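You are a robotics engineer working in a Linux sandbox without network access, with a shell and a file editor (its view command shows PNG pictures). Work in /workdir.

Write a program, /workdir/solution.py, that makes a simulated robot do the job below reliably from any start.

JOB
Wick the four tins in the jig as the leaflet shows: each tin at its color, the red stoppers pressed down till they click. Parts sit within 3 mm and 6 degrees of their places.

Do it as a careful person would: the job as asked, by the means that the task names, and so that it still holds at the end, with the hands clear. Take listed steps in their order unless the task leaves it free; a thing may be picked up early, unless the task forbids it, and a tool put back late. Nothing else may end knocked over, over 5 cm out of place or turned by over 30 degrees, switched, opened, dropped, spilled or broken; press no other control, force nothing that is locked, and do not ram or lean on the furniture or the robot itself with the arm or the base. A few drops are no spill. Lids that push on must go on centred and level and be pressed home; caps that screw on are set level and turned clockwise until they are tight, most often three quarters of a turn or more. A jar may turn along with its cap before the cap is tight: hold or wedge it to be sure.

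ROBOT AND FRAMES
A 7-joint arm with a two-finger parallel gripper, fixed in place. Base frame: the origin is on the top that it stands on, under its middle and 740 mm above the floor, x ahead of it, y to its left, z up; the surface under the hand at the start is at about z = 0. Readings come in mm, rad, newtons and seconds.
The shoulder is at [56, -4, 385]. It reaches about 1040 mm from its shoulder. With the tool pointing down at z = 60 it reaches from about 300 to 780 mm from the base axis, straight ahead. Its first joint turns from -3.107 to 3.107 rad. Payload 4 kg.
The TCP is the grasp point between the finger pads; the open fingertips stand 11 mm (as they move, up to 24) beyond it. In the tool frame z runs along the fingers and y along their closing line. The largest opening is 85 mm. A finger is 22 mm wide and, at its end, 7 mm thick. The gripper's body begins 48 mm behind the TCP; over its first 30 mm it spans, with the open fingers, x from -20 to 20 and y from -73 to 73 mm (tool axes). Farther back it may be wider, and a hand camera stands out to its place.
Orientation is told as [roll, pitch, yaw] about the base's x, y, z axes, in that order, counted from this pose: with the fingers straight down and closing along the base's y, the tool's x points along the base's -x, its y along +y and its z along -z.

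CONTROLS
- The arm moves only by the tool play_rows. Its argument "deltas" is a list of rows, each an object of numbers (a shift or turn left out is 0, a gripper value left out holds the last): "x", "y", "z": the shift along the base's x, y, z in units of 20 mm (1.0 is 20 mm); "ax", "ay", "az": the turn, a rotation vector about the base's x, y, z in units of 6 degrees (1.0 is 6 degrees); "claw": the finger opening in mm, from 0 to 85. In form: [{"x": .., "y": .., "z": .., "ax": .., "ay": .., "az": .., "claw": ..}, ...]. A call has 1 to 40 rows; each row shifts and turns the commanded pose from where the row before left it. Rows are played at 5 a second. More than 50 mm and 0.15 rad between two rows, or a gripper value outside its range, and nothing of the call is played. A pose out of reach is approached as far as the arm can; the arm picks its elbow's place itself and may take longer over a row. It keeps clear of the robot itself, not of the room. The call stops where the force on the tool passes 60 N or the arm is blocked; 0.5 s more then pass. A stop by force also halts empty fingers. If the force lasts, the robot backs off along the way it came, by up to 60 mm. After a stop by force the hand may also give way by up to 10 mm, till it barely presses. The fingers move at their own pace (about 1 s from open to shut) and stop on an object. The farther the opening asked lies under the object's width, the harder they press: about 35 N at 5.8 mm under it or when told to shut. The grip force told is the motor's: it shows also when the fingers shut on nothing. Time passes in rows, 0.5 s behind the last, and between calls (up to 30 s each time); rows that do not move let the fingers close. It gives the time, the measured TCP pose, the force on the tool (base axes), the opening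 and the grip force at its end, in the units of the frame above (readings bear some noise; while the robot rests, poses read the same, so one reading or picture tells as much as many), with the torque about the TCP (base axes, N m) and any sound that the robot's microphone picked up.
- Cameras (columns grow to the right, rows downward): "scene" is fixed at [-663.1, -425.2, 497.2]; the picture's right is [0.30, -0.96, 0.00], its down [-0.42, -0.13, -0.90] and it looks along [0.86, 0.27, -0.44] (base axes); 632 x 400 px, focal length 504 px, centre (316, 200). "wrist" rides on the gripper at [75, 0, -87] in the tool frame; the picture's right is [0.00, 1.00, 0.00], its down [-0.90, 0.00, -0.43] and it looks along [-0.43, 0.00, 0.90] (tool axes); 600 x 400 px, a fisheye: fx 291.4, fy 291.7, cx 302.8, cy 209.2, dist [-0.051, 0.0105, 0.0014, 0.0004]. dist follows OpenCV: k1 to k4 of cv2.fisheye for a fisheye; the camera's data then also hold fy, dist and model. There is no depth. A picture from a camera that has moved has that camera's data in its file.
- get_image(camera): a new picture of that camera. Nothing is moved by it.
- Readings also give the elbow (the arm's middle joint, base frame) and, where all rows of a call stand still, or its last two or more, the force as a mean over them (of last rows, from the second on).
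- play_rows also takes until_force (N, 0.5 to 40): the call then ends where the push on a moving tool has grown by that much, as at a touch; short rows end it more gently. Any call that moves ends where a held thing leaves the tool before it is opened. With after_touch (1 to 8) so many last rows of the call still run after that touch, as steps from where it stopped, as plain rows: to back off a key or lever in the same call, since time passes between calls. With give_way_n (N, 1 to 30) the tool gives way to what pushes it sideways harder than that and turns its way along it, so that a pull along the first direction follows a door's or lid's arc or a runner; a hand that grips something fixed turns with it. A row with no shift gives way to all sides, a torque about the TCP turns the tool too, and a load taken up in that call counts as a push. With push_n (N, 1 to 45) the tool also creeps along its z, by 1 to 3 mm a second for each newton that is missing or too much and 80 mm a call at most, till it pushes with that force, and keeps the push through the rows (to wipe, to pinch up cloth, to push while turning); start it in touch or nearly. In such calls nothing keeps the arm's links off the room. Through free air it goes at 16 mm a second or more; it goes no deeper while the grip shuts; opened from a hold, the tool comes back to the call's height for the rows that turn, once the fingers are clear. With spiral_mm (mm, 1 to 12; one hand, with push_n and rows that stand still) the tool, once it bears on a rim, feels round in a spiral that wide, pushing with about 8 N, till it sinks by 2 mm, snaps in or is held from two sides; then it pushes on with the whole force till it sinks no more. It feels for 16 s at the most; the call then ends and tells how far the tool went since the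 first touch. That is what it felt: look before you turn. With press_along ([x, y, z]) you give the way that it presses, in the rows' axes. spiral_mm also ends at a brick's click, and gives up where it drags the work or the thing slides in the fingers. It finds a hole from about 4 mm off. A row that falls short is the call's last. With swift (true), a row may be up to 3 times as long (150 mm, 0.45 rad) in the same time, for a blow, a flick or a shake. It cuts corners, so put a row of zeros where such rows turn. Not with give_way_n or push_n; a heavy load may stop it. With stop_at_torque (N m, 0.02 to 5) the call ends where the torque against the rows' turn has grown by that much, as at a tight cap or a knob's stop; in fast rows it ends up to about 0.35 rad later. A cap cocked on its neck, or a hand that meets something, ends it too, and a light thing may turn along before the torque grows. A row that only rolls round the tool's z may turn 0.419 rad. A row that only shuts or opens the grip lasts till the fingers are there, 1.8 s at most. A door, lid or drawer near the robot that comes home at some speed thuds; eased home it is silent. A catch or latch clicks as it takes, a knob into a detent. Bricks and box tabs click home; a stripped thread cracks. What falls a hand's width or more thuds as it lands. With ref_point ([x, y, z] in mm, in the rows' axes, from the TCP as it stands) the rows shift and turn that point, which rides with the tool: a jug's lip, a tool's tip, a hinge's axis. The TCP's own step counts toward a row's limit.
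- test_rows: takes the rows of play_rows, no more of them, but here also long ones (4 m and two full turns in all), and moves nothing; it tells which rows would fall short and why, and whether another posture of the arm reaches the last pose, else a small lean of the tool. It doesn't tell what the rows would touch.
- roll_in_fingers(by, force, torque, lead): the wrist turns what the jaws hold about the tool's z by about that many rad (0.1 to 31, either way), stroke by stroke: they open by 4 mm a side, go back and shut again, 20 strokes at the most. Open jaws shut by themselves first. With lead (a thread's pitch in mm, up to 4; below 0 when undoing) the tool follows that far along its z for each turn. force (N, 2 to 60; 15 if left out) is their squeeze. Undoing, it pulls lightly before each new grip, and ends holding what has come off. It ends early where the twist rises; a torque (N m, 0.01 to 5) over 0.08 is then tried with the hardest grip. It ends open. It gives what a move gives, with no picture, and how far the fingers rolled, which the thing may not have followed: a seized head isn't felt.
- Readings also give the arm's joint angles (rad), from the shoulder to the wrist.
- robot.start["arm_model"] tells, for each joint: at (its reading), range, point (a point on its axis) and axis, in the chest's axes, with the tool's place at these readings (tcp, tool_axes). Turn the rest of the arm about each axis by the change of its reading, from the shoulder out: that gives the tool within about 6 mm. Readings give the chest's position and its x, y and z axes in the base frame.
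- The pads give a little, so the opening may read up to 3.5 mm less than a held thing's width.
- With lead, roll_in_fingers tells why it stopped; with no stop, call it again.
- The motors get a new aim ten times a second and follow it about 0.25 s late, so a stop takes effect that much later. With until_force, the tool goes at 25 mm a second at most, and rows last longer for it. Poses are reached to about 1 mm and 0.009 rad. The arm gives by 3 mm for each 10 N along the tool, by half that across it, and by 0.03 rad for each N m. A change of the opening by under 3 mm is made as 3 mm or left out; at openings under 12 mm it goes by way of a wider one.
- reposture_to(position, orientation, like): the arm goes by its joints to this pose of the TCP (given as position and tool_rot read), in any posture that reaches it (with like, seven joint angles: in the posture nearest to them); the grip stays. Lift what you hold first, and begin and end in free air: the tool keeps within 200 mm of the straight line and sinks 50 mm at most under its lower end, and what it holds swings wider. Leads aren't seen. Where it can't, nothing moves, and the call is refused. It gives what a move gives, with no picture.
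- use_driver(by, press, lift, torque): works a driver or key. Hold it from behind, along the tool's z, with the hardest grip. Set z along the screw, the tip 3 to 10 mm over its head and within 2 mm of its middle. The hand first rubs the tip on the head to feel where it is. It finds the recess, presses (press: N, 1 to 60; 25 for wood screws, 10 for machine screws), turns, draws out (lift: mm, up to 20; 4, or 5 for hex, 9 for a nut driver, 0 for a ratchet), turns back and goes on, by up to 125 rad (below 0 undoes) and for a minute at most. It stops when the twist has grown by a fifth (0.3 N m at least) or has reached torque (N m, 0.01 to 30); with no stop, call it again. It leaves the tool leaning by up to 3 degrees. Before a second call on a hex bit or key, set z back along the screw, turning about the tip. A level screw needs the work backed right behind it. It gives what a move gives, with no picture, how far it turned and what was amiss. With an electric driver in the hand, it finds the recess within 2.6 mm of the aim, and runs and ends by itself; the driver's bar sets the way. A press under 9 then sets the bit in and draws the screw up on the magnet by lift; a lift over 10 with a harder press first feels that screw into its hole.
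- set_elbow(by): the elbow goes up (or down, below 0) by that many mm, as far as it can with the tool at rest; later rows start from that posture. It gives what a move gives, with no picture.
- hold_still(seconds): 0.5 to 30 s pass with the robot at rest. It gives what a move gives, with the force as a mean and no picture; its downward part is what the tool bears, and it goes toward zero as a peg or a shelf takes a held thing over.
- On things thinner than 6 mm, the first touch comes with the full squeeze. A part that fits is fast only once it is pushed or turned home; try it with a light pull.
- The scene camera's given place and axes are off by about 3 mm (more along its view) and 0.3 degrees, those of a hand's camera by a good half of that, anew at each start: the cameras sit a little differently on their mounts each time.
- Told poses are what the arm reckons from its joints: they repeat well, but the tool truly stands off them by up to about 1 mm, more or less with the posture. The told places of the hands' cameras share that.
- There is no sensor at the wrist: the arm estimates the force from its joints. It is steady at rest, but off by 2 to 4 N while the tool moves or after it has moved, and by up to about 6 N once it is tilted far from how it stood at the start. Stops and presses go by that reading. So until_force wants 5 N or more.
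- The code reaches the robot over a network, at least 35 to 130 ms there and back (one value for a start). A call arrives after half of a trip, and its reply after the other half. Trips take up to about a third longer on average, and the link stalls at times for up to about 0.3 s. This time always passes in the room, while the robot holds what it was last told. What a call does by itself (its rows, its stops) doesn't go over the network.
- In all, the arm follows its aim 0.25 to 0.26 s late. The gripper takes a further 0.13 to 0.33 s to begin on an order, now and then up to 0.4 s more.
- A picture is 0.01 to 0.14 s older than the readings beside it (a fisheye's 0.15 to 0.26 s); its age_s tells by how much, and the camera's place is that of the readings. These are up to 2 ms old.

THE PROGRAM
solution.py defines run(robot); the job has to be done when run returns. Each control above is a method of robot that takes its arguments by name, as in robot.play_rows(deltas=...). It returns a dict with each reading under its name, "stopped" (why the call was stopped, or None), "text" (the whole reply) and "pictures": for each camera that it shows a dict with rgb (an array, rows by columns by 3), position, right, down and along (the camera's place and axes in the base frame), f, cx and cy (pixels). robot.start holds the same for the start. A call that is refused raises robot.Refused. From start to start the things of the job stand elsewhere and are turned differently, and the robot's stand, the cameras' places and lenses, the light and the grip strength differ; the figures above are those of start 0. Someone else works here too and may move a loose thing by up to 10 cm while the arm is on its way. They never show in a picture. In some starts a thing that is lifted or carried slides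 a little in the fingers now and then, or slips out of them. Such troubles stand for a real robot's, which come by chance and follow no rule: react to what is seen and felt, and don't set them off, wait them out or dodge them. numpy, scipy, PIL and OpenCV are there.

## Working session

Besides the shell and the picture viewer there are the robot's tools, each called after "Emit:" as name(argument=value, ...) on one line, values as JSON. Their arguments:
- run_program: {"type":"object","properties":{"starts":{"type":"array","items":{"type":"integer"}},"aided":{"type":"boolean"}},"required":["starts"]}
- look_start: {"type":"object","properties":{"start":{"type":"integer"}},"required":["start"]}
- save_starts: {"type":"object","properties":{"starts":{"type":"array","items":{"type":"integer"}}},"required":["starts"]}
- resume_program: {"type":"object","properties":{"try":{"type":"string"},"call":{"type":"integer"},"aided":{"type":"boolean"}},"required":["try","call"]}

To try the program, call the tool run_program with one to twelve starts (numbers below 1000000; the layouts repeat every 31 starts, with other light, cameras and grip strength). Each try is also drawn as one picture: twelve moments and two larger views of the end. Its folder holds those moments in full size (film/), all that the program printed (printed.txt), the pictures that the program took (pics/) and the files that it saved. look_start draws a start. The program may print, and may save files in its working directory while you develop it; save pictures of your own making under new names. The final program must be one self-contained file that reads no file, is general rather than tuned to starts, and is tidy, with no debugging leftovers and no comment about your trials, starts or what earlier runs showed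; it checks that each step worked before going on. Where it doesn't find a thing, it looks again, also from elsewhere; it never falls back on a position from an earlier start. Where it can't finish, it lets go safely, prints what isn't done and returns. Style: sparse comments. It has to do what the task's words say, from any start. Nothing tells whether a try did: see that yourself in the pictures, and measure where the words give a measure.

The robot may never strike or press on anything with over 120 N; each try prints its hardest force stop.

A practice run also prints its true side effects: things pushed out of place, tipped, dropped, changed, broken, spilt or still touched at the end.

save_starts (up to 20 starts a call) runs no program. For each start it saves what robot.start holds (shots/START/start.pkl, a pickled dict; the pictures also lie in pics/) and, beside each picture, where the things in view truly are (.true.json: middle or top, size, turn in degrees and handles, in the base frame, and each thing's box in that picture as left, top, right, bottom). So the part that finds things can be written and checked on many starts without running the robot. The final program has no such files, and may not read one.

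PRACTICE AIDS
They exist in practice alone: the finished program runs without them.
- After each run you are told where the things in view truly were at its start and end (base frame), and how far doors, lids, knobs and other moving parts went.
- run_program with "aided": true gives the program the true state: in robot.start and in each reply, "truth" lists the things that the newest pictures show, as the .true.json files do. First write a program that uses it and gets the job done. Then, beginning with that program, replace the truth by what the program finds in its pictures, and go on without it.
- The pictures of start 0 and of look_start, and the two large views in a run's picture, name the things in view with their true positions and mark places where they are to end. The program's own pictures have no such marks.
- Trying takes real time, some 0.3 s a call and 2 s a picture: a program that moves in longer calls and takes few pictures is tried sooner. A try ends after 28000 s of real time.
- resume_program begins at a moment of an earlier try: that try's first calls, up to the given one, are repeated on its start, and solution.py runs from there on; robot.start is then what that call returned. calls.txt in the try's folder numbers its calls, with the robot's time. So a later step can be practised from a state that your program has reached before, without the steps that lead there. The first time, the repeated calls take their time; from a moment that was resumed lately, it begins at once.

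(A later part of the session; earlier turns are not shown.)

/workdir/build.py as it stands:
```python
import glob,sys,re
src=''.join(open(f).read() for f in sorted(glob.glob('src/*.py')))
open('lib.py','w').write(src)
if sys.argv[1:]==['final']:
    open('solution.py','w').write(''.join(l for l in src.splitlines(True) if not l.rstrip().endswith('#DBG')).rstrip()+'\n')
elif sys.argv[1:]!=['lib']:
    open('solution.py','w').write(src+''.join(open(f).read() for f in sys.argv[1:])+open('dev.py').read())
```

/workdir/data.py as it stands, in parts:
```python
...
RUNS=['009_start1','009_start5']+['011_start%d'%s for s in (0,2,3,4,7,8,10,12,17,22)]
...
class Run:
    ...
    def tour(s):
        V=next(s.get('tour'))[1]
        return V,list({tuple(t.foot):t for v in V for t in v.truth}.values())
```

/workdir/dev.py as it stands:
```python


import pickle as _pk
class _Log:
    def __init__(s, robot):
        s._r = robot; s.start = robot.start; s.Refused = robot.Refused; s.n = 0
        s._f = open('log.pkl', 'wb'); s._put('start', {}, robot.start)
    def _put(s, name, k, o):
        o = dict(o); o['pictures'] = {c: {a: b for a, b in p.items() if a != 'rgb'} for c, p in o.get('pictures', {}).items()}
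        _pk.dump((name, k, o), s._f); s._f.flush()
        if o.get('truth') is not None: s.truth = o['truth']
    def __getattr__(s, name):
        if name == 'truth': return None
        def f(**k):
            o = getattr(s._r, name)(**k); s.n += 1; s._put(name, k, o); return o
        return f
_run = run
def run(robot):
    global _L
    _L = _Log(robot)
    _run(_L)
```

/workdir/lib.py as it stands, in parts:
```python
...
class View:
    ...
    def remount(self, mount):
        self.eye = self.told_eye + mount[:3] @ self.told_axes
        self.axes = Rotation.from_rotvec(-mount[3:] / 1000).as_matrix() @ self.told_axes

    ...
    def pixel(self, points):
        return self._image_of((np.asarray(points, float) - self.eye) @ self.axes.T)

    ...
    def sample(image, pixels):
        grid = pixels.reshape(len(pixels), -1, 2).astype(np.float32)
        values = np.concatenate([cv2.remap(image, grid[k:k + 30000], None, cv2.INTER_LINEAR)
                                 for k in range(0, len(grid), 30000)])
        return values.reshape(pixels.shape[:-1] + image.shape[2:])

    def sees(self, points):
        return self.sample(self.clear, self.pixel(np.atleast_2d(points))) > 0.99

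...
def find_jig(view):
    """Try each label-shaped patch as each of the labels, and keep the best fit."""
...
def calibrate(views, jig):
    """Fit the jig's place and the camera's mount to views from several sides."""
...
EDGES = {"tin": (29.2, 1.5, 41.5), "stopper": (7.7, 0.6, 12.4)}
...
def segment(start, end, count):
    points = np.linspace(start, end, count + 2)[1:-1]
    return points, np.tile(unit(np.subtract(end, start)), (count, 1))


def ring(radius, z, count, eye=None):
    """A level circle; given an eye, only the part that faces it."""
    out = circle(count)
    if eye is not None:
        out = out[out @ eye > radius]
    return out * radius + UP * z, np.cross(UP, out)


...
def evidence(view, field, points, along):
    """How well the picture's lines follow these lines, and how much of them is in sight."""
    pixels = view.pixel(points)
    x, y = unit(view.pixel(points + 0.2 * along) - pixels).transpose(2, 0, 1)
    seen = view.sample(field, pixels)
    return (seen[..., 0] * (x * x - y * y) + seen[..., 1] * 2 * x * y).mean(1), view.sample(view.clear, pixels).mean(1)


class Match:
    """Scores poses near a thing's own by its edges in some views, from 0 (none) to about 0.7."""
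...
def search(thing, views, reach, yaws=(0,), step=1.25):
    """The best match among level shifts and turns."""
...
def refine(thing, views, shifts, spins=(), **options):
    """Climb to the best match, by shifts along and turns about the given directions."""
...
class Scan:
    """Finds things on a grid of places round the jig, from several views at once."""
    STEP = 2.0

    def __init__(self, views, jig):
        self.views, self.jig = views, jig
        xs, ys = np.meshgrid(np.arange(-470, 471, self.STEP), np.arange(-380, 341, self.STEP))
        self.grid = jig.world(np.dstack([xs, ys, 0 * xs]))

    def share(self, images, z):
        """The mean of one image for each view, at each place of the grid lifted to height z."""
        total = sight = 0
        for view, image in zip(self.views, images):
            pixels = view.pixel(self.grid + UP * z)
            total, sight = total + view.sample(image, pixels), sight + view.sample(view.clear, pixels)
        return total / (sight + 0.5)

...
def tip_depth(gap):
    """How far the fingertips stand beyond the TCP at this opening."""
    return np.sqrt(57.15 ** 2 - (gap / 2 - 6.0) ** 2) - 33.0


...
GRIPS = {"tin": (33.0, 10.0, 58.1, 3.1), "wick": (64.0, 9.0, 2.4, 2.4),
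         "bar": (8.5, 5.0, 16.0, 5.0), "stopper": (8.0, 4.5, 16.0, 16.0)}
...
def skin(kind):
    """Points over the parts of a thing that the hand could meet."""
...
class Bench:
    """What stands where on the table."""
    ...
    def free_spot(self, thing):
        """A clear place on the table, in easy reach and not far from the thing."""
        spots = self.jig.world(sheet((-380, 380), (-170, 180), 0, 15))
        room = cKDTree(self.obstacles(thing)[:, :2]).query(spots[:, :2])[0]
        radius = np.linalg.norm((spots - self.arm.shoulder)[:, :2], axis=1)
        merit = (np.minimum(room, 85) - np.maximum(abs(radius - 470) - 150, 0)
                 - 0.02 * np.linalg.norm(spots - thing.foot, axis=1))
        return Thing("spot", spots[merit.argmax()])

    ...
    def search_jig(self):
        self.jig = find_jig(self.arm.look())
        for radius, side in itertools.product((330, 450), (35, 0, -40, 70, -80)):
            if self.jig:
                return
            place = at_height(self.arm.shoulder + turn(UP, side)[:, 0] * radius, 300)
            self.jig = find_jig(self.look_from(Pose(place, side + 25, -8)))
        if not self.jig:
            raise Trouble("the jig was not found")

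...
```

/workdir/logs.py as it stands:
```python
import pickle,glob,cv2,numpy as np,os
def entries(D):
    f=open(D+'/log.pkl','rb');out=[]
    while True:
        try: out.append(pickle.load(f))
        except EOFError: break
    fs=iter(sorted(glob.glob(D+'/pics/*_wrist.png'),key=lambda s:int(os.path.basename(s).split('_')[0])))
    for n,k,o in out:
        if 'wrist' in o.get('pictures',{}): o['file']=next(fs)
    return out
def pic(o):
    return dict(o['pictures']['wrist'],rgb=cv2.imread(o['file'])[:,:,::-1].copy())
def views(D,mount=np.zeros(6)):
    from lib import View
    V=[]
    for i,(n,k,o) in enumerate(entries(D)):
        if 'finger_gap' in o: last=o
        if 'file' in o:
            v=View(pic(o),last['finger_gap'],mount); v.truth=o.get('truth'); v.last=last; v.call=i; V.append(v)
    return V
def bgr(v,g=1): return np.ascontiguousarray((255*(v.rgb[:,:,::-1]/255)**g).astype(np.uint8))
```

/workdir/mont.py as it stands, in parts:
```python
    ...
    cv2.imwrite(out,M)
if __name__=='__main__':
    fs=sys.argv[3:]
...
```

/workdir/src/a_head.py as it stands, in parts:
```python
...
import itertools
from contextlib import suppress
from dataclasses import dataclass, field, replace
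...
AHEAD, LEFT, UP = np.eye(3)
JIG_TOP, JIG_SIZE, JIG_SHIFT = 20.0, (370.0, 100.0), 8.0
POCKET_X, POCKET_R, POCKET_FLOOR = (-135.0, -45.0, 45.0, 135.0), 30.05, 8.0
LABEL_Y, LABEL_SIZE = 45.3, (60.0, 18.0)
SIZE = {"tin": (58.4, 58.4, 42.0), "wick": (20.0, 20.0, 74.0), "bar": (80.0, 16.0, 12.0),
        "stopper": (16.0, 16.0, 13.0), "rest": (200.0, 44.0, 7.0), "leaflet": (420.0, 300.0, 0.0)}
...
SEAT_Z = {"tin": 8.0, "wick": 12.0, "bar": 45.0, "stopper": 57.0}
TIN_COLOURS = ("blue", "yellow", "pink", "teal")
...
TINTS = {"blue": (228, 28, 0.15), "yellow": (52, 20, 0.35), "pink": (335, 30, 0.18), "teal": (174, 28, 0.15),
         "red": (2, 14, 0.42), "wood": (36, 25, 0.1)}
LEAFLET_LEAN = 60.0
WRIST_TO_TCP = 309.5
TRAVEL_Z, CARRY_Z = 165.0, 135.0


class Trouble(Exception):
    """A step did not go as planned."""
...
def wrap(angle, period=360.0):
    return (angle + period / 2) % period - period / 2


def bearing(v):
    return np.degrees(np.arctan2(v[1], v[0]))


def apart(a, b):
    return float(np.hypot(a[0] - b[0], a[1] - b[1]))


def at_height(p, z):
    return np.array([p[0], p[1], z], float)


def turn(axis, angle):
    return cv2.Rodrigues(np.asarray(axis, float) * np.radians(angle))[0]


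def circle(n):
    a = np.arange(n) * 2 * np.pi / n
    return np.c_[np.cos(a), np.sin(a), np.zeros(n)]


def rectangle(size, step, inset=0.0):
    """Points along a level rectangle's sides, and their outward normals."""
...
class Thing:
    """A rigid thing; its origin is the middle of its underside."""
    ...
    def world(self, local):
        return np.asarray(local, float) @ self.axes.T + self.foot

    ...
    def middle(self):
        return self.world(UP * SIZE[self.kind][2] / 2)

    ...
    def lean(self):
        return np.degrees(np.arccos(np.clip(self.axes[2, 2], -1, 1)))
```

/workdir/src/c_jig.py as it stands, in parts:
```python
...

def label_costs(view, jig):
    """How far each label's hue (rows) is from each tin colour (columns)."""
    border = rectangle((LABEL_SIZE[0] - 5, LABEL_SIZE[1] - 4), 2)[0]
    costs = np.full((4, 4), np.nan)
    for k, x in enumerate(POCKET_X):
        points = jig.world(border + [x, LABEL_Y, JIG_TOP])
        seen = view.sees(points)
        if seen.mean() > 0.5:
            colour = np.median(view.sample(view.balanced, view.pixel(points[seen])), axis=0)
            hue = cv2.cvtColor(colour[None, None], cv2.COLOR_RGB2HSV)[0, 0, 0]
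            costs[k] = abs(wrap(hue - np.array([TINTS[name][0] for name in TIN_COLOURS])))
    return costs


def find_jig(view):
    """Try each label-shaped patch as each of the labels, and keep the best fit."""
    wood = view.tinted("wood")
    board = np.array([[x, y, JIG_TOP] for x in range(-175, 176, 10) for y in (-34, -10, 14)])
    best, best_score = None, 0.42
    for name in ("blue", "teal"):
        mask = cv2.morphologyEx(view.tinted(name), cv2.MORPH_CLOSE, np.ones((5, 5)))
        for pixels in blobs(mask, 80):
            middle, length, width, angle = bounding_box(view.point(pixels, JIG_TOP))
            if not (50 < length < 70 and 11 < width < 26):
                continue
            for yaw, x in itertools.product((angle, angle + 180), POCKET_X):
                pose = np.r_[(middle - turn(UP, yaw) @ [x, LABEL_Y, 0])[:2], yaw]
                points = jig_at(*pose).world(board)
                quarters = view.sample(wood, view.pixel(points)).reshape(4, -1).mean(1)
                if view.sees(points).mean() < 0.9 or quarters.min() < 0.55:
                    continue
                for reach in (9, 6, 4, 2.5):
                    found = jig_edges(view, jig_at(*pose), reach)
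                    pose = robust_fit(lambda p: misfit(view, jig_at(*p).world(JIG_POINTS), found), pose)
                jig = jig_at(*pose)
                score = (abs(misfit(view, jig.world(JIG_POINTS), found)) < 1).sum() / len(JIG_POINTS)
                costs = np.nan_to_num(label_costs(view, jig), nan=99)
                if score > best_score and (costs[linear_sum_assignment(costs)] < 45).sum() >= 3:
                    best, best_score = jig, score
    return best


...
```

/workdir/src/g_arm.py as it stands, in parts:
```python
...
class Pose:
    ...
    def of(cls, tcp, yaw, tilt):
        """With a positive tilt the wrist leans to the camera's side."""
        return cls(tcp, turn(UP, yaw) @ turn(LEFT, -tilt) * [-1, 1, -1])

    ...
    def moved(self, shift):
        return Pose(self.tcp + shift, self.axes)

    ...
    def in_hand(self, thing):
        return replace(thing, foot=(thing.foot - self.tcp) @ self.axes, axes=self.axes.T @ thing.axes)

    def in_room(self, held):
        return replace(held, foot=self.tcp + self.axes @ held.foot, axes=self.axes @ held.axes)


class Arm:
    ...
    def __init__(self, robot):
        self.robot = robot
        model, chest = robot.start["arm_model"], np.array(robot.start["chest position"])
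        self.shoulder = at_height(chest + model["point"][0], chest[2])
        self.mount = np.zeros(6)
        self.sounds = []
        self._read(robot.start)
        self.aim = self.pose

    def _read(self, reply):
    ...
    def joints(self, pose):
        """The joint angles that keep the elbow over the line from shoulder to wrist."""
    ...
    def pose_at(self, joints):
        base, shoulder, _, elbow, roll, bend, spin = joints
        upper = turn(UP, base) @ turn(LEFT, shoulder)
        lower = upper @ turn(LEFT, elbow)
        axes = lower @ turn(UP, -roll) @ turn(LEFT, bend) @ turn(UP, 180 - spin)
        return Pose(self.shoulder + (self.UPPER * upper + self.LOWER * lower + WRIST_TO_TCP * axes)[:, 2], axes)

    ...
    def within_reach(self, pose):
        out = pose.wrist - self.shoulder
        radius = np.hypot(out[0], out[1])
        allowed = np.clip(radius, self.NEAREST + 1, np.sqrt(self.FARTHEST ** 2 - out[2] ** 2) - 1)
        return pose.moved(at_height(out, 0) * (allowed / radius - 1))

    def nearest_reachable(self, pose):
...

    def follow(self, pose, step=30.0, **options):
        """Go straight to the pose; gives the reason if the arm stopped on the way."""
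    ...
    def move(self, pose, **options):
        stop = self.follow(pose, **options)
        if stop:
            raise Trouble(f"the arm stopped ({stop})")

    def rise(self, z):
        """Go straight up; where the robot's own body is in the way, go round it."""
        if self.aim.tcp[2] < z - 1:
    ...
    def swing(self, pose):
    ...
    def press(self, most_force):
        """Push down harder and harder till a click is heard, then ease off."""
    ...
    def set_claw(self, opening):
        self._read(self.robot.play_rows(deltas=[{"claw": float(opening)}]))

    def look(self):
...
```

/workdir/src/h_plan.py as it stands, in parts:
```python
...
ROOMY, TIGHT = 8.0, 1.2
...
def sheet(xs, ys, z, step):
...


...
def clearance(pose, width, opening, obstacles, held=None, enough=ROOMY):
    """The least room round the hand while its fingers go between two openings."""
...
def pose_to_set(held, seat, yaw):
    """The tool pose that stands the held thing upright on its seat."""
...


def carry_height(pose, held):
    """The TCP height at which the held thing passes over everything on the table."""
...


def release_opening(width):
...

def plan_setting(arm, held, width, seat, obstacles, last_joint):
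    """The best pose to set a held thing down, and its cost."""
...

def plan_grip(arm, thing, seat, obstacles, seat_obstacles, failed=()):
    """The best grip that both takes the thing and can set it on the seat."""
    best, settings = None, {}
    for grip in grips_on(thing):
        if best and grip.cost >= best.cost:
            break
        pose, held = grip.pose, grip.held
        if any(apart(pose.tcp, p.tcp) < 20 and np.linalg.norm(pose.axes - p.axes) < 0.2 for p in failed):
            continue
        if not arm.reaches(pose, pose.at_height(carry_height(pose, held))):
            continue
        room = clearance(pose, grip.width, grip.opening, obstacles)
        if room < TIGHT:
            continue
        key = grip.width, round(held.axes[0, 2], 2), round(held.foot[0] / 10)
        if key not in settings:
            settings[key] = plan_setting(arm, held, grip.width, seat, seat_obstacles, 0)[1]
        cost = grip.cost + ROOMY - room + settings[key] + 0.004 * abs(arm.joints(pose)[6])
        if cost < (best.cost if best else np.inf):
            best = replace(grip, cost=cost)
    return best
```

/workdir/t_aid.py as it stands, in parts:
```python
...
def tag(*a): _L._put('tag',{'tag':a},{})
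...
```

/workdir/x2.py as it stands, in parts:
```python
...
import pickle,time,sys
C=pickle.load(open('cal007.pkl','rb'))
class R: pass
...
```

```bash
cd /workdir
python3 - <<'E'
import re
s=open('src/c_jig.py').read()
a=s.index('def label_costs'); b=s.index('def find_jig')
s=s[:a]+'''def colour_costs(views, patches):
    """How far the hue at these points (one set for each view) is from each tin colour."""
    colours = [view.sample(view.balanced, view.pixel(points))[view.sees(points)]
               for view, points in zip(views, patches) if len(points)]
    if sum(map(len, colours)) < 10:
        return np.full(len(TIN_COLOURS), 180.0)
    hue = cv2.cvtColor(np.median(np.vstack(colours), axis=0)[None, None], cv2.COLOR_RGB2HSV)[0, 0, 0]
    return abs(wrap(hue - np.array([TINTS[name][0] for name in TIN_COLOURS])))


def label_costs(views, jig):
    border = rectangle((LABEL_SIZE[0] - 5, LABEL_SIZE[1] - 4), 2)[0]
    return np.array([colour_costs(views, [jig.world(border + [x, LABEL_Y, JIG_TOP])] * len(views)) for x in POCKET_X])


'''+s[b:]
s=s.replace("np.nan_to_num(label_costs(view, jig), nan=99)","label_costs([view], jig)")
open('src/c_jig.py','w').write(s)
E
cat > src/e_scan.py <<'E'
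def locate(guess, views, reach):
    """The best match near a guess, for a thing that rests as the guess does."""
    seeing = [view for view in views if view.sees(guess.middle)[0]] or views
    views = sorted(seeing, key=lambda view: np.linalg.norm(view.eye - guess.middle))[:5]
    lying = 8 < guess.lean < 172
    if guess.kind == "wick":
        return refine(search(guess, views, reach), views, np.eye(3), guess.axes.T[:2 * lying])
    if lying or guess.kind not in EDGES:
        return refine(search(guess, views, reach, range(-6, 7, 2)), views, [AHEAD, LEFT], [UP])
    return refine(search(guess, views, reach), views, [AHEAD, LEFT])


def clash(thing, other):
    """Whether the thing would take up room that the other one fills."""
    if other.kind in ("tin", "wick") and other.kind != thing.kind:
        return False
    core = other.local(thing.world(np.linspace(0, 1, 9)[:, None] * UP * SIZE[thing.kind][2]))
    low, high = skin(other.kind).min(0), skin(other.kind).max(0)
    if other.kind in ("jig", "rest"):
        low, high = low - 9 * UP, high - 5 * UP
    if other.kind == "jig":
        core = core[np.hypot(core[:, :1] - POCKET_X, core[:, 1:2]).min(1) > POCKET_R]
    return ((core > low) & (core < high)).all(1).any()


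class Scan:
    """Finds things on a grid of places round the jig, from several views at once."""
    STEP = 2.0

    def __init__(self, views, jig, known):
        self.views, self.jig, self.known = views, jig, list(known)
        xs, ys = np.meshgrid(np.arange(-450, 451, self.STEP), np.arange(-380, 341, self.STEP))
        self.grid = jig.world(np.dstack([xs, ys, 0 * xs]))

    def share(self, images, z):
        """The mean of one image for each view, at each place of the grid lifted to height z."""
        total = sight = 0
        for view, image in zip(self.views, images):
            pixels = view.pixel(self.grid + UP * z)
            total, sight = total + view.sample(image, pixels), sight + view.sample(view.clear, pixels)
        return total / (sight + 0.5)

    def tinted(self, colour, z):
        return self.share([view.tinted(colour) for view in self.views], z)

    def peaks(self, response, spacing, count, least):
        response = response + 1e-9 * np.arange(response.size).reshape(response.shape)
        tops = (response == ndimage.maximum_filter(response, int(spacing / self.STEP))) & (response > least)
        return [tuple(cell) for cell in np.argwhere(tops)[np.argsort(-response[tops])[:count]]]

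    def round_guesses(self, kind, colour, floor):
        length, tint = SIZE[kind][0], self.tinted(colour, floor + 7)
        inner, outer = (cv2.GaussianBlur(tint, (0, 0), k * length / self.STEP) for k in (0.25, 0.6))
        return [Thing(kind, self.grid[cell] + UP * floor) for cell in self.peaks(inner - outer, length, 14, 0.04)]

    def board_guesses(self, kind, floor):
        length, width, height = SIZE[kind]
        wood = self.tinted("wood", floor + height)
        for thing in self.known:
            if thing.kind in ("jig", "rest"):
                points = skin(thing.kind)
                local = thing.local(self.grid)[..., :2]
                wood[((local > points.min(0)[:2] - 2) & (local < points.max(0)[:2] + 2)).all(2)] = 0.3
        steps = np.arange(-length / 2 - 12, length / 2 + 13, self.STEP)
        yaws, responses = range(0, 180, 6), []
        for yaw in yaws:
            beyond = (abs(np.dstack(np.meshgrid(steps, steps)) @ turn(UP, yaw)[:2, :2]) - [length / 2, width / 2]).max(2)
            inside, border = beyond < 0, abs(beyond - 6) < 3
            responses.append(cv2.filter2D(wood, -1, inside / inside.sum() - border / border.sum()))
        best = np.argmax(responses, 0)
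        return [Thing(kind, self.grid[cell] + UP * floor, turn(UP, self.jig.yaw + yaws[best[cell]]))
                for cell in self.peaks(np.max(responses, 0), 1.5 * width, 14, 0.15)]

    def wick_guesses(self):
        rod, along = segment(UP * 14, UP * 78, 7)
        response = np.zeros(self.grid.shape[:2])
        sight = response + 1
        for view in self.views:
            near = np.linalg.norm(self.grid - view.eye, axis=2) < 450
            found, seen = evidence(view, view.streaks, self.grid[near][:, None] + rod, along)
            response[near] += found
            sight[near] += seen
        return [Thing("wick", self.grid[cell]) for cell in self.peaks(response / sight, 20, 16, 0.25)]

    def rod_scores(self, points, along):
        found, seen = np.sum([evidence(view, view.streaks, points, along) for view in self.views], axis=0)
        return found / (seen + 1)

    def fallen_wick_guesses(self):
        """Follow thin lines through space, and try the disc all along the best of them."""
        ways = np.vstack([circle(int(45 * np.sin(a))) * np.sin(a) + UP * np.cos(a)
                          for a in np.radians(np.arange(14, 90, 8))])[:, None]
        strength, lines = [np.linalg.norm(view.streaks, axis=2) for view in self.views], []
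        for z in range(5, 50, 10):
            for cell in self.peaks(self.share(strength, z), 20, 60, 0.25):
                point = self.grid[cell] + UP * z
                scores = self.rod_scores(point + ways * np.linspace(-18, 18, 9)[:, None], ways)
                lines.append((scores.max(), point, ways[scores.argmax(), 0]))
        guesses = []
        for (_, point, way), sign in itertools.product(sorted(lines, key=lambda line: -line[0])[:20], (-1, 1)):
            axes = turn(UP, bearing(sign * way)) @ turn(LEFT, np.degrees(np.arccos(sign * way[2])))
            rod = Thing("wick", point - 50 * axes[:, 2], axes)
            rod = refine(rod, self.views, axes.T[:2], axes.T[:2], rod_from=26)
            feet = rod.foot + np.arange(-24, 48, 1.5)[:, None] * rod.axes[:, 2]
            scores = Match(rod, self.views)(feet, rod.axes)
            guesses.append(replace(rod, foot=feet[scores.argmax()], score=scores.max()))
        return sorted(guesses, key=lambda guess: -guess.score)[:10]

    def guesses(self, kind, colour):
        """Lists of guesses, the likelier kinds of place first."""
        if kind == "wick":
            yield self.wick_guesses()
            yield self.fallen_wick_guesses()
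        elif kind in EDGES:
            yield self.round_guesses(kind, colour or "red", 0)[:4 if colour else None]
        else:
            yield self.board_guesses(kind, 0)[:3 if kind == "rest" else None]

    def colour_of(self, tin):
        walls = [tin.world(ring(EDGES["tin"][0], 27, 48, 0.6 * tin.local(view.eye))[0]) for view in self.views]
        return TIN_COLOURS[colour_costs(self.views, walls).argmin()]

    def is_free(self, thing):
        return not any(clash(thing, other) for other in self.known)

    def find(self, kind, count, colour=""):
        found, rounds = [], self.guesses(kind, colour)
        while len(found) < count and (guesses := next(rounds, None)) is not None:
            things = [locate(guess, self.views, GUESS_REACH[kind]) for guess in guesses if self.is_free(guess)]
            for thing in sorted(things, key=lambda thing: -thing.score):
                if kind == "tin":
                    thing.colour = self.colour_of(thing)
                if len(found) < count and thing.score > SURE and thing.colour == colour and self.is_free(thing):
                    found.append(thing)
                    self.known.append(thing)
                elif self.is_free(thing) and thing.colour == colour: self.bad = getattr(self, 'bad', []) + [thing] #DBG
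        return found

    def leaflet(self):
        return refine(search(leaflet_at(self.jig, 0), self.views, 120, step=2), self.views, [AHEAD, LEFT], [UP])


def leaflet_at(jig, x):
    axes = jig.axes @ turn(AHEAD, -LEAFLET_LEAN)
    return Thing("leaflet", jig.world([x, -200, 5]) - axes[:, 1] * SIZE["leaflet"][1] / 2, axes)


E
python3 - <<'E'
s=open('src/a_head.py').read()
s=s.replace('LEAFLET_LEAN = 60.0\n','''LEAFLET_LEAN = 60.0
GUESS_REACH = {"tin": 20.0, "wick": 2.5, "bar": 6.25, "stopper": 5.0, "rest": 6.25}
# Match scores that show a thing anywhere, and where it is expected.
SURE, LIKELY = 0.42, 0.34
''')
open('src/a_head.py','w').write(s)
E
cat > x_scan.py <<'E'
from data import *; import time,sys,pickle
cal=pickle.load(open('cal007.pkl','rb'))
def load(D):
    if D.startswith('007'):
        V=views('runs/'+D)[-11:]; j,m=cal[int(D.split('start')[1])]
        for v in V: v.remount(m)
        return V,list({tuple(t.foot):t for v in V for t in things(v.truth)}.values()),j
    r=Run(D); return *r.tour(),r.jig
if __name__=='__main__':
  for D in sys.argv[1:] or RUNS:
    V,T,jig=load(D); t0=time.time(); S=Scan(V,jig,[jig,Thing('stand',np.zeros(3))])
    S.known.append(S.leaflet()); F=S.find('rest',1)
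    for c in TIN_COLOURS: F+=S.find('tin',1,c)
    for k in ('stopper','bar','wick'): F+=S.find(k,4)
    o=D+' '+''.join(TIN_COLOURS[k][0] for k in linear_sum_assignment(label_costs(V,jig))[1])
    for k in ('rest',*GRIPS):
        f=[x for x in F if x.kind==k]; e=[min([np.linalg.norm(np.array(t.t['centre'])-x.middle) for t in T if t.kind==k and t.colour==x.colour]+[99]) for x in f]
        o+=' | %s %d %.2f/%.2f e%.1f'%(k[0],len(f),min([x.score for x in f]+[1]),max([x.score for x in getattr(S,'bad',[]) if x.kind==k and S.is_free(x)]+[0]),max(e+[0]))
    print(o,round(time.time()-t0),[(x.foot.round(),x.lean.round(),x.middle.round()) for x in F if x.lean>5],[t.t for t in T if t.t['tilt']>5])
E
python3 build.py lib && (python3 x_scan.py 007_start9 009_start1 009_start5 011_start0 011_start2 011_start3 011_start4 > /tmp/a.txt 2>&1 & python3 x_scan.py 011_start7 011_start8 011_start10 011_start12 011_start17 011_start22 > /tmp/b.txt 2>&1; wait; cat /tmp/a.txt /tmp/b.txt)
```

```text
007_start9 bypt | r 1 0.73/0.39 e0.7 | t 4 0.60/0.05 e1.1 | w 4 0.47/0.42 e99.0 | b 4 0.64/0.19 e0.7 | s 4 0.61/0.09 e0.8 18 [(array([350., 429.,   9.]), np.float64(63.0), array([317., 431.,  26.])), (array([227., 172.,  21.]), np.float64(92.0), array([226., 209.,  20.]))] [{'name': 'waxed wick', 'centre': [317.0, 431.0, 25.0], 'size': [20.0, 20.0, 74.0], 'yaw': 21.0, 'tilt': 64, 'foot_top_z': [-2.0, 52.0]}]
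009_start1 bypt | r 1 0.75/0.42 e0.6 | t 4 0.67/0.07 e0.8 | w 3 0.61/0.39 e0.8 | b 4 0.58/0.27 e0.7 | s 3 0.65/0.12 e0.8 17 [] []
009_start5 bypt | r 1 0.72/0.39 e99.0 | t 4 0.64/0.07 e1.0 | w 3 0.50/0.36 e99.0 | b 4 0.64/0.27 e1.0 | s 4 0.59/0.13 e1.1 16 [(array([-87., 297.,  59.]), np.float64(122.0), array([-113.,  315.,   39.]))] []
011_start0 bypt | r 1 0.78/0.23 e0.9 | t 4 0.65/0.07 e1.0 | w 4 0.53/0.19 e1.3 | b 4 0.63/0.40 e0.9 | s 4 0.68/0.12 e1.5 12 [] []
011_start2 bypt | r 1 0.74/0.44 e99.0 | t 4 0.68/0.06 e1.1 | w 3 0.54/0.38 e1.8 | b 4 0.52/0.26 e2.5 | s 4 0.60/0.10 e1.7 16 [] []
011_start3 bypt | r 1 0.78/0.24 e99.0 | t 4 0.58/0.07 e0.8 | w 4 0.49/0.20 e1.3 | b 4 0.65/0.25 e1.1 | s 4 0.58/0.13 e1.3 11 [] []
011_start4 bypt | r 1 0.77/0.44 e99.0 | t 4 0.66/0.12 e0.8 | w 4 0.55/0.20 e1.0 | b 4 0.65/0.24 e0.7 | s 4 0.60/0.13 e0.9 11 [] []
011_start7 bypt | r 1 0.76/0.46 e0.8 | t 4 0.63/0.06 e1.2 | w 4 0.53/0.22 e1.7 | b 4 0.61/0.26 e0.8 | s 4 0.65/0.12 e1.2 11 [] []
011_start8 bypt | r 1 0.74/0.43 e99.0 | t 4 0.67/0.07 e1.7 | w 4 0.49/0.16 e1.2 | b 4 0.55/0.34 e2.0 | s 4 0.64/0.12 e1.7 11 [] []
011_start10 bypt | r 1 0.78/0.40 e0.6 | t 4 0.70/0.00 e1.2 | w 4 0.54/0.15 e0.9 | b 4 0.63/0.24 e1.0 | s 4 0.53/0.24 e1.2 11 [] []
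011_start12 bypt | r 1 0.73/0.44 e99.0 | t 4 0.58/0.06 e0.5 | w 3 0.57/0.42 e0.7 | b 4 0.63/0.22 e1.2 | s 4 0.58/0.19 e1.2 17 [] []
011_start17 bypt | r 1 0.72/0.41 e99.0 | t 4 0.62/0.00 e0.8 | w 4 0.42/0.41 e99.0 | b 4 0.55/0.22 e1.0 | s 4 0.51/0.10 e1.0 17 [(array([519., -96.,  16.]), np.float64(53.0), array([492., -87.,  39.]))] []
011_start22 bypt | r 1 0.75/0.44 e99.0 | t 4 0.68/0.00 e0.3 | w 3 0.47/0.35 e99.0 | b 4 0.58/0.40 e0.6 | s 4 0.64/0.12 e0.8 17 [(array([ 324., -166.,    9.]), np.float64(91.0), array([ 361., -171.,    8.]))] []
```

```bash
cd /workdir && python3 - <<'E'
s=open('src/e_scan.py').read()
a=s.index('def clash'); b=s.index('class Scan')
s=s[:a]+'''def clash(thing, other):
    """Whether the thing would take up room that the other one fills."""
    if other.kind in ("tin", "wick") and other.kind != thing.kind:
        return False
    core = other.local(thing.world(np.linspace(0.1, 0.9, 9)[:, None] * UP * SIZE[thing.kind][2]))
    points = skin(other.kind)
    if other.kind in ("jig", "rest"):
        sunken = core[core[:, 2] < points[:, 2].max() - 5, :2]
        return (cKDTree(points[:, :2]).query(sunken)[0] < 3).any()
    return ((core > points.min(0)) & (core < points.max(0))).all(1).any()


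'''+s[b:]
open('src/e_scan.py','w').write(s)
E
python3 build.py lib && (python3 x_scan.py 007_start9 009_start1 009_start5 011_start2 007_start13 007_start6 > /tmp/a.txt 2>&1 & python3 x_scan.py 011_start12 011_start17 011_start22 007_start28 007_start3 > /tmp/b.txt 2>&1; wait; cat /tmp/a.txt /tmp/b.txt)
```

```text
007_start9 bypt | r 1 0.73/0.39 e0.7 | t 4 0.60/0.05 e1.1 | w 4 0.51/0.47 e0.8 | b 4 0.64/0.19 e0.7 | s 4 0.61/0.09 e0.8 18 [(array([350., 429.,   9.]), np.float64(63.0), array([317., 431.,  26.]))] [{'name': 'waxed wick', 'centre': [317.0, 431.0, 25.0], 'size': [20.0, 20.0, 74.0], 'yaw': 21.0, 'tilt': 64, 'foot_top_z': [-2.0, 52.0]}]
009_start1 bypt | r 1 0.75/0.42 e0.6 | t 4 0.67/0.07 e0.8 | w 4 0.61/0.23 e0.8 | b 4 0.58/0.27 e0.7 | s 4 0.65/0.12 e0.8 11 [] []
009_start5 bypt | r 1 0.72/0.39 e99.0 | t 4 0.64/0.07 e1.0 | w 4 0.53/0.33 e1.1 | b 4 0.64/0.27 e1.0 | s 4 0.59/0.13 e1.1 11 [] []
011_start2 bypt | r 1 0.74/0.44 e99.0 | t 4 0.68/0.11 e1.1 | w 4 0.54/0.21 e1.8 | b 4 0.52/0.26 e2.5 | s 4 0.60/0.10 e1.7 12 [] []
007_start13 bypt | r 1 0.76/0.46 e99.0 | t 4 0.69/0.13 e0.7 | w 4 0.51/0.25 e1.4 | b 4 0.67/0.31 e1.0 | s 4 0.68/0.12 e1.2 12 [] []
007_start6 bypt | r 1 0.72/0.23 e99.0 | t 4 0.65/0.11 e0.9 | w 4 0.50/0.20 e0.9 | b 4 0.62/0.33 e1.2 | s 4 0.65/0.12 e1.1 11 [] []
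011_start12 bypt | r 1 0.73/0.44 e99.0 | t 4 0.58/0.11 e0.5 | w 4 0.57/0.21 e0.9 | b 4 0.63/0.22 e1.2 | s 4 0.58/0.19 e1.2 12 [] []
011_start17 bypt | r 1 0.72/0.41 e99.0 | t 4 0.62/0.00 e0.8 | w 4 0.50/0.14 e0.8 | b 4 0.55/0.22 e1.0 | s 4 0.51/0.10 e1.0 11 [] []
011_start22 bypt | r 1 0.75/0.44 e99.0 | t 4 0.68/0.00 e0.3 | w 4 0.53/0.16 e1.1 | b 4 0.58/0.40 e0.6 | s 4 0.64/0.12 e0.8 11 [] []
007_start28 bypt | r 1 0.69/0.33 e0.9 | t 4 0.60/0.11 e0.6 | w 3 0.47/0.42 e1.2 | b 4 0.61/0.23 e0.5 | s 4 0.62/0.05 e0.9 19 [] []
007_start3 bypt | r 1 0.78/0.36 e99.0 | t 4 0.54/0.09 e0.7 | w 4 0.53/0.15 e1.3 | b 4 0.67/0.25 e1.2 | s 4 0.66/0.08 e1.2 12 [] []
```

```bash
cd /workdir && cat > src/i_bench.py <<'E'
# Where the hand looks from, in the jig's frame: x, y, height, heading and tilt.
STATIONS = ((0, 20, 240, -70, 5), (-280, 0, 240, -60, 5), (-110, -100, 175, 0, 0), (-300, -110, 230, 70, 5),
            (-210, 50, 220, 90, 10), (0, -90, 190, 90, 0), (250, 60, 230, 90, 5), (300, -110, 230, 110, 0),
            (100, -100, 175, 180, 0), (280, 20, 240, -110, 5))
MORE_STATIONS = ((-340, -170, 200, 110, 0), (-340, 90, 200, 0, 0), (-180, -60, 165, -30, 0), (-50, -70, 165, -140, 0),
                 (60, -70, 165, -40, 0), (190, -60, 165, -150, 0), (90, 120, 200, 0, 0), (340, 150, 200, 180, 0),
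                 (350, -190, 200, 70, 0))


class Bench:
    """What stands where on the table, and how the hand gets round it."""

    def __init__(self, arm):
        self.arm = arm
        self.jig = None
        self.colours = []
        self.fixed = [Thing("stand", np.zeros(3))]
        self.loose = []
        self.stacks = [{} for _ in POCKET_X]

    def seated(self):
        return [thing for stack in self.stacks for thing in stack.values()]

    def obstacles(self, *ignored):
        return np.vstack([thing.world(skin(thing.kind))
                          for thing in self.fixed + self.loose + self.seated() if thing not in ignored])

    def seat(self, kind, pocket):
        return Thing(kind, self.jig.world([POCKET_X[pocket], 0, SEAT_Z[kind]]), turn(UP, self.jig.yaw + 90),
                     self.colours[pocket] if kind == "tin" else "")

    def free_spot(self, thing):
        """A clear place on the table, in easy reach and not far from the thing."""
        spots = self.jig.world(sheet((-380, 380), (-170, 180), 0, 15))
        room = cKDTree(self.obstacles(thing)[:, :2]).query(spots[:, :2])[0]
        radius = np.linalg.norm((spots - self.arm.shoulder)[:, :2], axis=1)
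        merit = (np.minimum(room, 85) - np.maximum(abs(radius - 470) - 150, 0)
                 - 0.02 * np.linalg.norm(spots - thing.foot, axis=1))
        return Thing("spot", spots[merit.argmax()])

    def travel(self, goal, held=None):
        """Go up, swing across at a height that clears everything, and come down at the goal."""
        arm, obstacles, ways = self.arm, self.obstacles(), []
        if apart(arm.aim.tcp, goal.tcp) > 15 or np.linalg.norm(arm.aim.axes - goal.axes) > 0.22:
            least = max(carry_height(pose, held) for pose in (arm.aim, goal)) if held else TRAVEL_Z
            for z in np.arange(least, least + 241, 30):
                ends = [arm.within_reach(pose.at_height(max(z, pose.tcp[2]))) for pose in (arm.aim, goal)]
                first, last = map(arm.joints, ends)
                path = np.linspace(first, last, int(abs(last - first).max() / 4) + 3)
                room = [clearance(arm.pose_at(joints), arm.gap, arm.gap, obstacles, held, 22) for joints in path]
                ways.append((min(room), z, ends[1]))
                if min(room) > max(6, min(room[0], room[-1]) - 3):
                    break
            _, z, end = max(ways, key=lambda way: round(way[0]))
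            if len(ways) > 1: print('  way', [round(w[0]) for w in ways]) #DBG
            arm.rise(z)
            arm.swing(end)
        if np.linalg.norm(arm.aim.tcp - goal.tcp) + 100 * np.linalg.norm(arm.aim.axes - goal.axes) > 0.2:
            arm.move(goal)

    def look_from(self, pose):
        self.travel(self.arm.nearest_reachable(pose))
        return self.arm.look()

    def look_round(self):
        """Two views from beside where the hand is, as far as there is room."""
        arm, middle, obstacles, views = self.arm, self.arm.aim, self.obstacles(), []
        for side, up in ((-45, 0), (45, 0), (0, 0), (0, 40)):
            pose = arm.within_reach(middle.moved(side * middle.axes[:, 1] + up * UP))
            if len(views) < 2 and (not side or clearance(pose, arm.gap, arm.gap, obstacles, enough=15) > 12):
                arm.move(pose)
                views.append(arm.look())
        arm.move(middle)
        return views

    def search_jig(self):
        self.jig = find_jig(self.arm.look())
        for radius, side in itertools.product((330, 450), (35, 0, -40, 70, -80)):
            if self.jig:
                return
            place = at_height(self.arm.shoulder + turn(UP, side)[:, 0] * radius, 300)
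            with suppress(Trouble):
                self.arm.rise(300)
                self.jig = find_jig(self.look_from(Pose.of(place, side + 25, -8)))
        if not self.jig:
            raise Trouble("the jig was not found")

    def tour(self, stations):
        self.arm.rise(TRAVEL_Z)
        poses = [self.arm.nearest_reachable(Pose.of(self.jig.world([x, y, z]), self.jig.yaw + heading, tilt))
                 for x, y, z, heading, tilt in stations]
        poses.sort(key=lambda pose: self.arm.joints(pose)[6], reverse=bool(self.arm.last_joint > 0))
        obstacles, views = self.obstacles(), []
        for pose in poses:
            if clearance(pose, 85, 85, obstacles) < ROOMY: print('  skip station', clearance(pose, 85, 85, obstacles).round()) #DBG
            if clearance(pose, 85, 85, obstacles) >= ROOMY:
                with suppress(Trouble):
                    self.travel(pose)
                    self.arm.set_claw(85)
                    views.append(self.arm.look())
        if len(views) < 3:
            raise Trouble("the table could not be looked over")
        return views

    def set_up(self):
        """Find the jig, its labels and all that stands round it."""
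        self.search_jig()
        stand = self.fixed[0]
        self.fixed = [stand, leaflet_at(self.jig, -60), leaflet_at(self.jig, 60)]
        views = self.tour(STATIONS)
        self.jig, self.arm.mount, error = calibrate(views, self.jig)
        if error > 0.8:
            raise Trouble("the jig could not be measured")
        self.fixed = [stand, self.jig]
        scan = Scan(views, self.jig, self.fixed)
        self.fixed += [scan.leaflet(), *scan.find("rest", 1)]
        self.colours = [TIN_COLOURS[k] for k in linear_sum_assignment(label_costs(views, self.jig))[1]]
        self.survey(views)

    def survey(self, views=None):
        """Find the parts that are not yet seated; where some do not show, look from elsewhere too."""
        views = views or self.tour(STATIONS)
        if not self.take_stock(views):
            self.take_stock(views + self.tour(MORE_STATIONS))

    def take_stock(self, views):
        scan = Scan(views, self.jig, self.fixed + self.seated())
        wanted = Counter((kind, self.seat(kind, pocket).colour) for kind in ("tin", "stopper", "bar", "wick")
                         for pocket, stack in enumerate(self.stacks) if kind not in stack)
        self.loose = [thing for (kind, colour), count in wanted.items() for thing in scan.find(kind, count, colour)]
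        print('  stock', len(self.loose), '/', wanted.total(), 'min %.2f' % min([t.score for t in self.loose] + [1]), *['%s%s l%d' % (t.kind, t.foot.round(), t.lean) for t in self.loose if t.lean > 5 or t.foot[2] > 8]) #DBG
        return len(self.loose) == wanted.total()


E
cat > src/j_job.py <<'E'
# Height over its seat from which a part is felt down, and the lift that frees it there.
HOVER = {"tin": 22.0, "wick": 48.0, "bar": 52.0, "stopper": 40.0}
FREE = {"tin": 16.0, "wick": 5.0, "bar": 2.0, "stopper": 2.0}
LOOK_Z = 125.0


class Job:
    def __init__(self, robot):
        self.arm = Arm(robot)
        self.bench = Bench(self.arm)
        self.grip = None

    def round_seat(self, seat, *ignored):
        stack = [thing for thing in self.bench.seated() if apart(thing.foot, seat.foot) < 10]
        return self.bench.obstacles(*stack, *ignored)

    def plan(self, thing, seat):
        return plan_grip(self.arm, thing, seat, self.bench.obstacles(thing), self.round_seat(seat, thing))

    def hover(self, thing, seat):
        grip = self.plan(thing, seat)
        if not grip:
            raise Trouble(f"there is no way to grip the {thing.kind}")
        self.arm.set_claw(grip.opening)
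        self.bench.travel(grip.pose.at_height(max(LOOK_Z, grip.pose.tcp[2] + 40)))
        return grip

    def check_grip(self):
        if not max(1.0, self.grip.width - 4.5) < self.arm.gap < self.grip.width + 2.5:
            raise Trouble(f"the {self.grip.held.kind} is not in the fingers")

    def take(self, thing, seat):
        arm = self.arm
        self.hover(thing, seat)
        tag('pre', thing.kind) #DBG
        seen = locate(thing, self.bench.look_round(), 10)
        note('pre', seen, thing) #DBG
        if seen.score < LIKELY:
            raise Trouble(f"the {thing.kind} is no longer where it was")
        thing.foot, thing.axes = at_height(seen.foot, 0 if seen.foot[2] < 2 else seen.foot[2]), seen.axes
        grip = self.hover(thing, seat)
        arm.move(grip.pose, step=5, until_force=12)
        tag('at', thing.kind) #DBG
        view = arm.look()
        seen = refine(search(thing, [view], 5), [view], [AHEAD, LEFT])
        note('at', seen, thing) #DBG
        if seen.score < LIKELY or apart(seen.foot, thing.foot) > 4:
            raise Trouble(f"the {thing.kind} is no longer where it was")
        arm.set_claw(grip.width - GRIPS[thing.kind][3])
        grip.held.foot += (seen.foot - thing.foot) @ grip.pose.axes * [0.5, 0, 0.5]
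        self.grip = grip
        self.check_grip()
        self.bench.loose.remove(thing)

    def measure_held(self):
        """Look at the held thing, allow for a small shift, and tell whether it still sits well."""
        tag('over', self.grip.held.kind) #DBG
        view, pose = self.arm.look(), self.arm.pose
        self.check_grip()
        thing, level = pose.in_room(self.grip.held), turn(UP, pose.yaw).T
        seen = refine(thing, [view], level[:2], [UP] * (self.grip.width > 70))
        note('over', seen, thing) #DBG
        shift = (seen.foot - thing.foot) @ level[0]
        self.grip.held = pose.in_hand(replace(seen, foot=thing.foot + 0.6 * shift * level[0]))
        return abs(shift) < 2.5 and seen.score > 0.22

    def feel_down(self, pose, below=5.0, force=6):
        """Go down till the held thing rests; gives how far over the pose that is."""
        self.arm.follow(pose.moved(-below * UP), step=2.5, until_force=force)
        self.check_grip()
        return self.arm.pose.tcp[2] - pose.tcp[2]

    def insert(self, pose):
        """Feel the held thing into its seat; where it catches, try a little to each side."""
        arm = self.arm
        for shift in (np.zeros(3), *(1.5 * circle(4)), *(3.0 * circle(6))):
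            goal = pose.moved(turn(UP, pose.yaw) @ shift)
            arm.move(goal.at_height(arm.aim.tcp[2]))
            height = self.feel_down(goal)
            if height > 2.5:
                print('  caught %.1f' % height, shift.round(1), 'tilt %d' % pose.tilt) #DBG
                height = self.feel_down(goal, force=8)
            if abs(height) > 2: print('  dz %.1f' % height) #DBG
            if height < 2.5:
                return
            arm.move(arm.aim.moved(4 * UP))
        raise Trouble(f"the {self.grip.held.kind} does not go into its seat")

    def release(self):
        self.arm.set_claw(release_opening(self.grip.width))
        self.grip = None
        self.arm.rise(LOOK_Z + 5)

    def carry(self, seat):
        """Bring the held thing over the seat; gives the tool's heading there."""
        held = self.grip.held
        pose, _ = plan_setting(self.arm, held, self.grip.width, seat, self.round_seat(seat), self.arm.last_joint)
        if not pose:
            raise Trouble(f"there is no way to set the {held.kind} down")
        self.bench.travel(pose.moved(HOVER[held.kind] * UP), held)
        return pose.yaw

    def put_aside(self):
        """Stand the held thing on a clear part of the table."""
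        spot = self.bench.free_spot(self.arm.pose.in_room(self.grip.held))
        yaw = self.carry(spot)
        self.feel_down(pose_to_set(self.grip.held, spot, yaw), below=12)
        thing = self.arm.pose.in_room(self.grip.held)
        self.release()
        self.bench.loose.append(replace(thing, foot=at_height(thing.foot, 0), axes=turn(UP, thing.yaw)))
        return self.bench.loose[-1]

    def click_home(self, seat, heard):
        """Press the stopper down, first in the grip and then with the fingertips, till it clicks."""
        def clicked():
            return any(word in sound for sound in arm.sounds[heard:] for word in ("snap", "click"))

        arm = self.arm
        if not clicked():
            arm.press(21)
        if not clicked():
            top = Pose(seat.world(UP * SIZE["stopper"][2]), arm.aim.axes)
            top = top.moved(-top.axes @ [11 * np.clip(top.tilt / 8, -1, 1), 0, tip_depth(7)])
            arm.set_claw(release_opening(self.grip.width))
            arm.move(top.moved(4 * UP))
            arm.set_claw(7)
            arm.move(top.moved(0.5 * UP))
            arm.press(48)
            arm.move(top.moved(5 * UP))
        return clicked()

    def choose(self, seat):
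        """The part that is easiest to bring to the seat, moved into easy reach first if need be."""
        parts = [thing for thing in self.bench.loose if (thing.kind, thing.colour) == (seat.kind, seat.colour)]
        grips = {thing: grip for thing in parts if (grip := self.plan(thing, seat))}
        if grips:
            return min(grips, key=lambda thing: grips[thing].cost)
        for thing in parts:
            if self.plan(thing, self.bench.free_spot(thing)):
                print('  staging') #DBG
                self.take(thing, self.bench.free_spot(thing))
                return self.put_aside()
        raise Trouble(f"no {seat.kind} was found within reach")

    def fit(self, kind, pocket):
        bench, stack = self.bench, self.bench.stacks[pocket]
        seat = aim = bench.seat(kind, pocket)
        for thing in list(bench.loose):
            if np.linalg.norm((thing.world(skin(thing.kind)) - seat.foot)[:, :2], axis=1).min() < POCKET_R + 4:
                self.take(thing, bench.free_spot(thing))
                self.put_aside()
        if "wick" in stack:
            aim = replace(seat, foot=at_height((seat.foot + stack["wick"].foot) / 2, seat.foot[2]))
        self.take(self.choose(seat), aim)
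        yaw = self.carry(aim)
        if not self.measure_held():
            raise Trouble(f"the {kind} slid in the fingers")
        heard = len(self.arm.sounds)
        self.insert(pose_to_set(self.grip.held, aim, yaw))
        home = kind != "stopper" or self.click_home(aim, heard)
        self.release()
        tag('post', kind, pocket) #DBG
        seen = locate(seat, bench.look_round(), 6.25)
        note('post', seen, seat) #DBG
        askew = kind == "bar" and abs(wrap(seen.yaw - seat.yaw, 180)) > 4.5
        if not home or askew or seen.score < LIKELY or apart(seen.foot, seat.foot) > 2.6:
            print(f"the {kind} does not sit as it should", home)
        stack[kind] = seen

    def let_go(self):
        """Put down what the hand holds, and lift it clear."""
        arm = self.arm
        if self.grip:
            with suppress(Trouble):
                self.check_grip()
                self.put_aside()
        if self.grip:
            with suppress(Trouble):
                self.check_grip()
                self.feel_down(arm.aim.at_height(20))
            self.release()
        arm.rise(TRAVEL_Z)

    def complete(self, kind, pocket):
        for _ in range(5):
            try:
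                return self.fit(kind, pocket)
            except Trouble as trouble:
                print(f"{self.bench.colours[pocket]} tin: {trouble}; looking again")
            self.let_go()
            tag('tour') #DBG
            self.bench.survey()

    def work(self):
        tag('tour') #DBG
        self.bench.set_up()
        tag('cal', self.bench.jig.foot, self.bench.jig.yaw, self.arm.mount) #DBG
        for step, kind in enumerate(SEAT_Z):
            for pocket, stack in enumerate(self.bench.stacks):
                if len(stack) == step:
                    self.complete(kind, pocket)


def run(robot):
    job = Job(robot)
    try:
        job.work()
    except Trouble as trouble:
        print(f"Stopped: {trouble}")
    with suppress(Trouble):
        job.let_go()
    missing = [f"{kind} at pocket {pocket + 1}" for kind in SEAT_Z
               for pocket, stack in enumerate(job.bench.stacks) if kind not in stack]
    print("Not done: " + ", ".join(missing) if missing else "All four tins are wicked.")
E
python3 - <<'E'
s=open('src/a_head.py').read()
s=s.replace("from contextlib","from collections import Counter\nfrom contextlib")
s=s.replace("165.0, 135.0","165.0, 120.0")
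open('src/a_head.py','w').write(s)
s=open('src/g_arm.py').read()
s=s.replace('''        self.sounds = []
''','''        self.sounds, self.missed = [], []
''')
s=s.replace('''            return False
        wrist =''','''            return False
        if any(apart(p.tcp, q.tcp) < 15 and np.linalg.norm(p.axes - q.axes) < 0.17 for p in poses for q in self.missed):
            return False
        wrist =''')
s=s.replace('''        if stop:
            raise Trouble(f"the arm stopped ({stop})")

    def rise''','''        if stop:
            self.missed.append(pose)
            raise Trouble(f"the arm stopped ({stop})")

    def rise''')
s=s.replace('''        self._read(self.robot.play_rows(deltas=[{"claw": float(opening)}]))
''','''        if abs(opening - self.gap) > 1:
            self._read(self.robot.play_rows(deltas=[{"claw": float(opening)}]))
''')
open('src/g_arm.py','w').write(s)
s=open('src/h_plan.py').read()
s=s.replace(", seat_obstacles, failed=()):",", seat_obstacles):").replace('''        if any(apart(pose.tcp, p.tcp) < 20 and np.linalg.norm(pose.axes - p.axes) < 0.2 for p in failed):
            continue
''','')
open('src/h_plan.py','w').write(s)
s=open('dev.py').read()
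s=s.replace("_run = run\n",'''def tag(*a): _L._put('tag', {'tag': a}, {})
def note(what, seen, ref):
    _L._put('note', dict(what=what, kind=seen.kind, foot=seen.foot, axes=seen.axes, score=seen.score, ref=ref.foot.copy(), ref_axes=ref.axes.copy()), {})
    d = apart(seen.foot, ref.foot)
    if d > 2.2 or seen.score < (.3 if what == 'over' else .4): print('  %s %s d%.1f s%.2f' % (what, seen.kind, d, seen.score))
_run = run
''')
open('dev.py','w').write(s)
E
python3 build.py && python3 -c "import solution"
```

```text
(no output)
```

```bash
cd /workdir && ls -la solution.py src && grep -c "" solution.py && tail -30 solution.py
```

```text
-rw-r--r-- 1 agent agent 60818 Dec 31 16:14 solution.py

src:
total 80
drwxr-xr-x 2 agent agent 4096 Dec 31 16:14 .
drwxr-xr-x 8 agent agent 4096 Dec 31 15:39 ..
-rw-r--r-- 1 agent agent 3395 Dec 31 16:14 a_head.py
-rw-r--r-- 1 agent agent 7542 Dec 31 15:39 b_view.py
-rw-r--r-- 1 agent agent 4016 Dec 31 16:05 c_jig.py
-rw-r--r-- 1 agent agent 4616 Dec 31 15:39 d_match.py
-rw-r--r-- 1 agent agent 7776 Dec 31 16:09 e_scan.py
-rw-r--r-- 1 agent agent 1452 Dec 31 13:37 f_hand.py
-rw-r--r-- 1 agent agent 7581 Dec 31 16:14 g_arm.py
-rw-r--r-- 1 agent agent 6902 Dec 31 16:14 h_plan.py
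-rw-r--r-- 1 agent agent 7040 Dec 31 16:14 i_bench.py
-rw-r--r-- 1 agent agent 9367 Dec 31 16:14 j_job.py
1307
        job.let_go()
    missing = [f"{kind} at pocket {pocket + 1}" for kind in SEAT_Z
               for pocket, stack in enumerate(job.bench.stacks) if kind not in stack]
    print("Not done: " + ", ".join(missing) if missing else "All four tins are wicked.")


import pickle as _pk
class _Log:
    def __init__(s, robot):
        s._r = robot; s.start = robot.start; s.Refused = robot.Refused; s.n = 0
        s._f = open('log.pkl', 'wb'); s._put('start', {}, robot.start)
    def _put(s, name, k, o):
        o = dict(o); o['pictures'] = {c: {a: b for a, b in p.items() if a != 'rgb'} for c, p in o.get('pictures', {}).items()}
        _pk.dump((name, k, o), s._f); s._f.flush()
        if o.get('truth') is not None: s.truth = o['truth']
    def __getattr__(s, name):
        if name == 'truth': return None
        def f(**k):
            o = getattr(s._r, name)(**k); s.n += 1; s._put(name, k, o); return o
        return f
def tag(*a): _L._put('tag', {'tag': a}, {})
def note(what, seen, ref):
    _L._put('note', dict(what=what, kind=seen.kind, foot=seen.foot, axes=seen.axes, score=seen.score, ref=ref.foot.copy(), ref_axes=ref.axes.copy()), {})
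    d = apart(seen.foot, ref.foot)
    if d > 2.2 or seen.score < (.3 if what == 'over' else .4): print('  %s %s d%.1f s%.2f' % (what, seen.kind, d, seen.score))
_run = run
def run(robot):
    global _L
    _L = _Log(robot)
    _run(_L)
```

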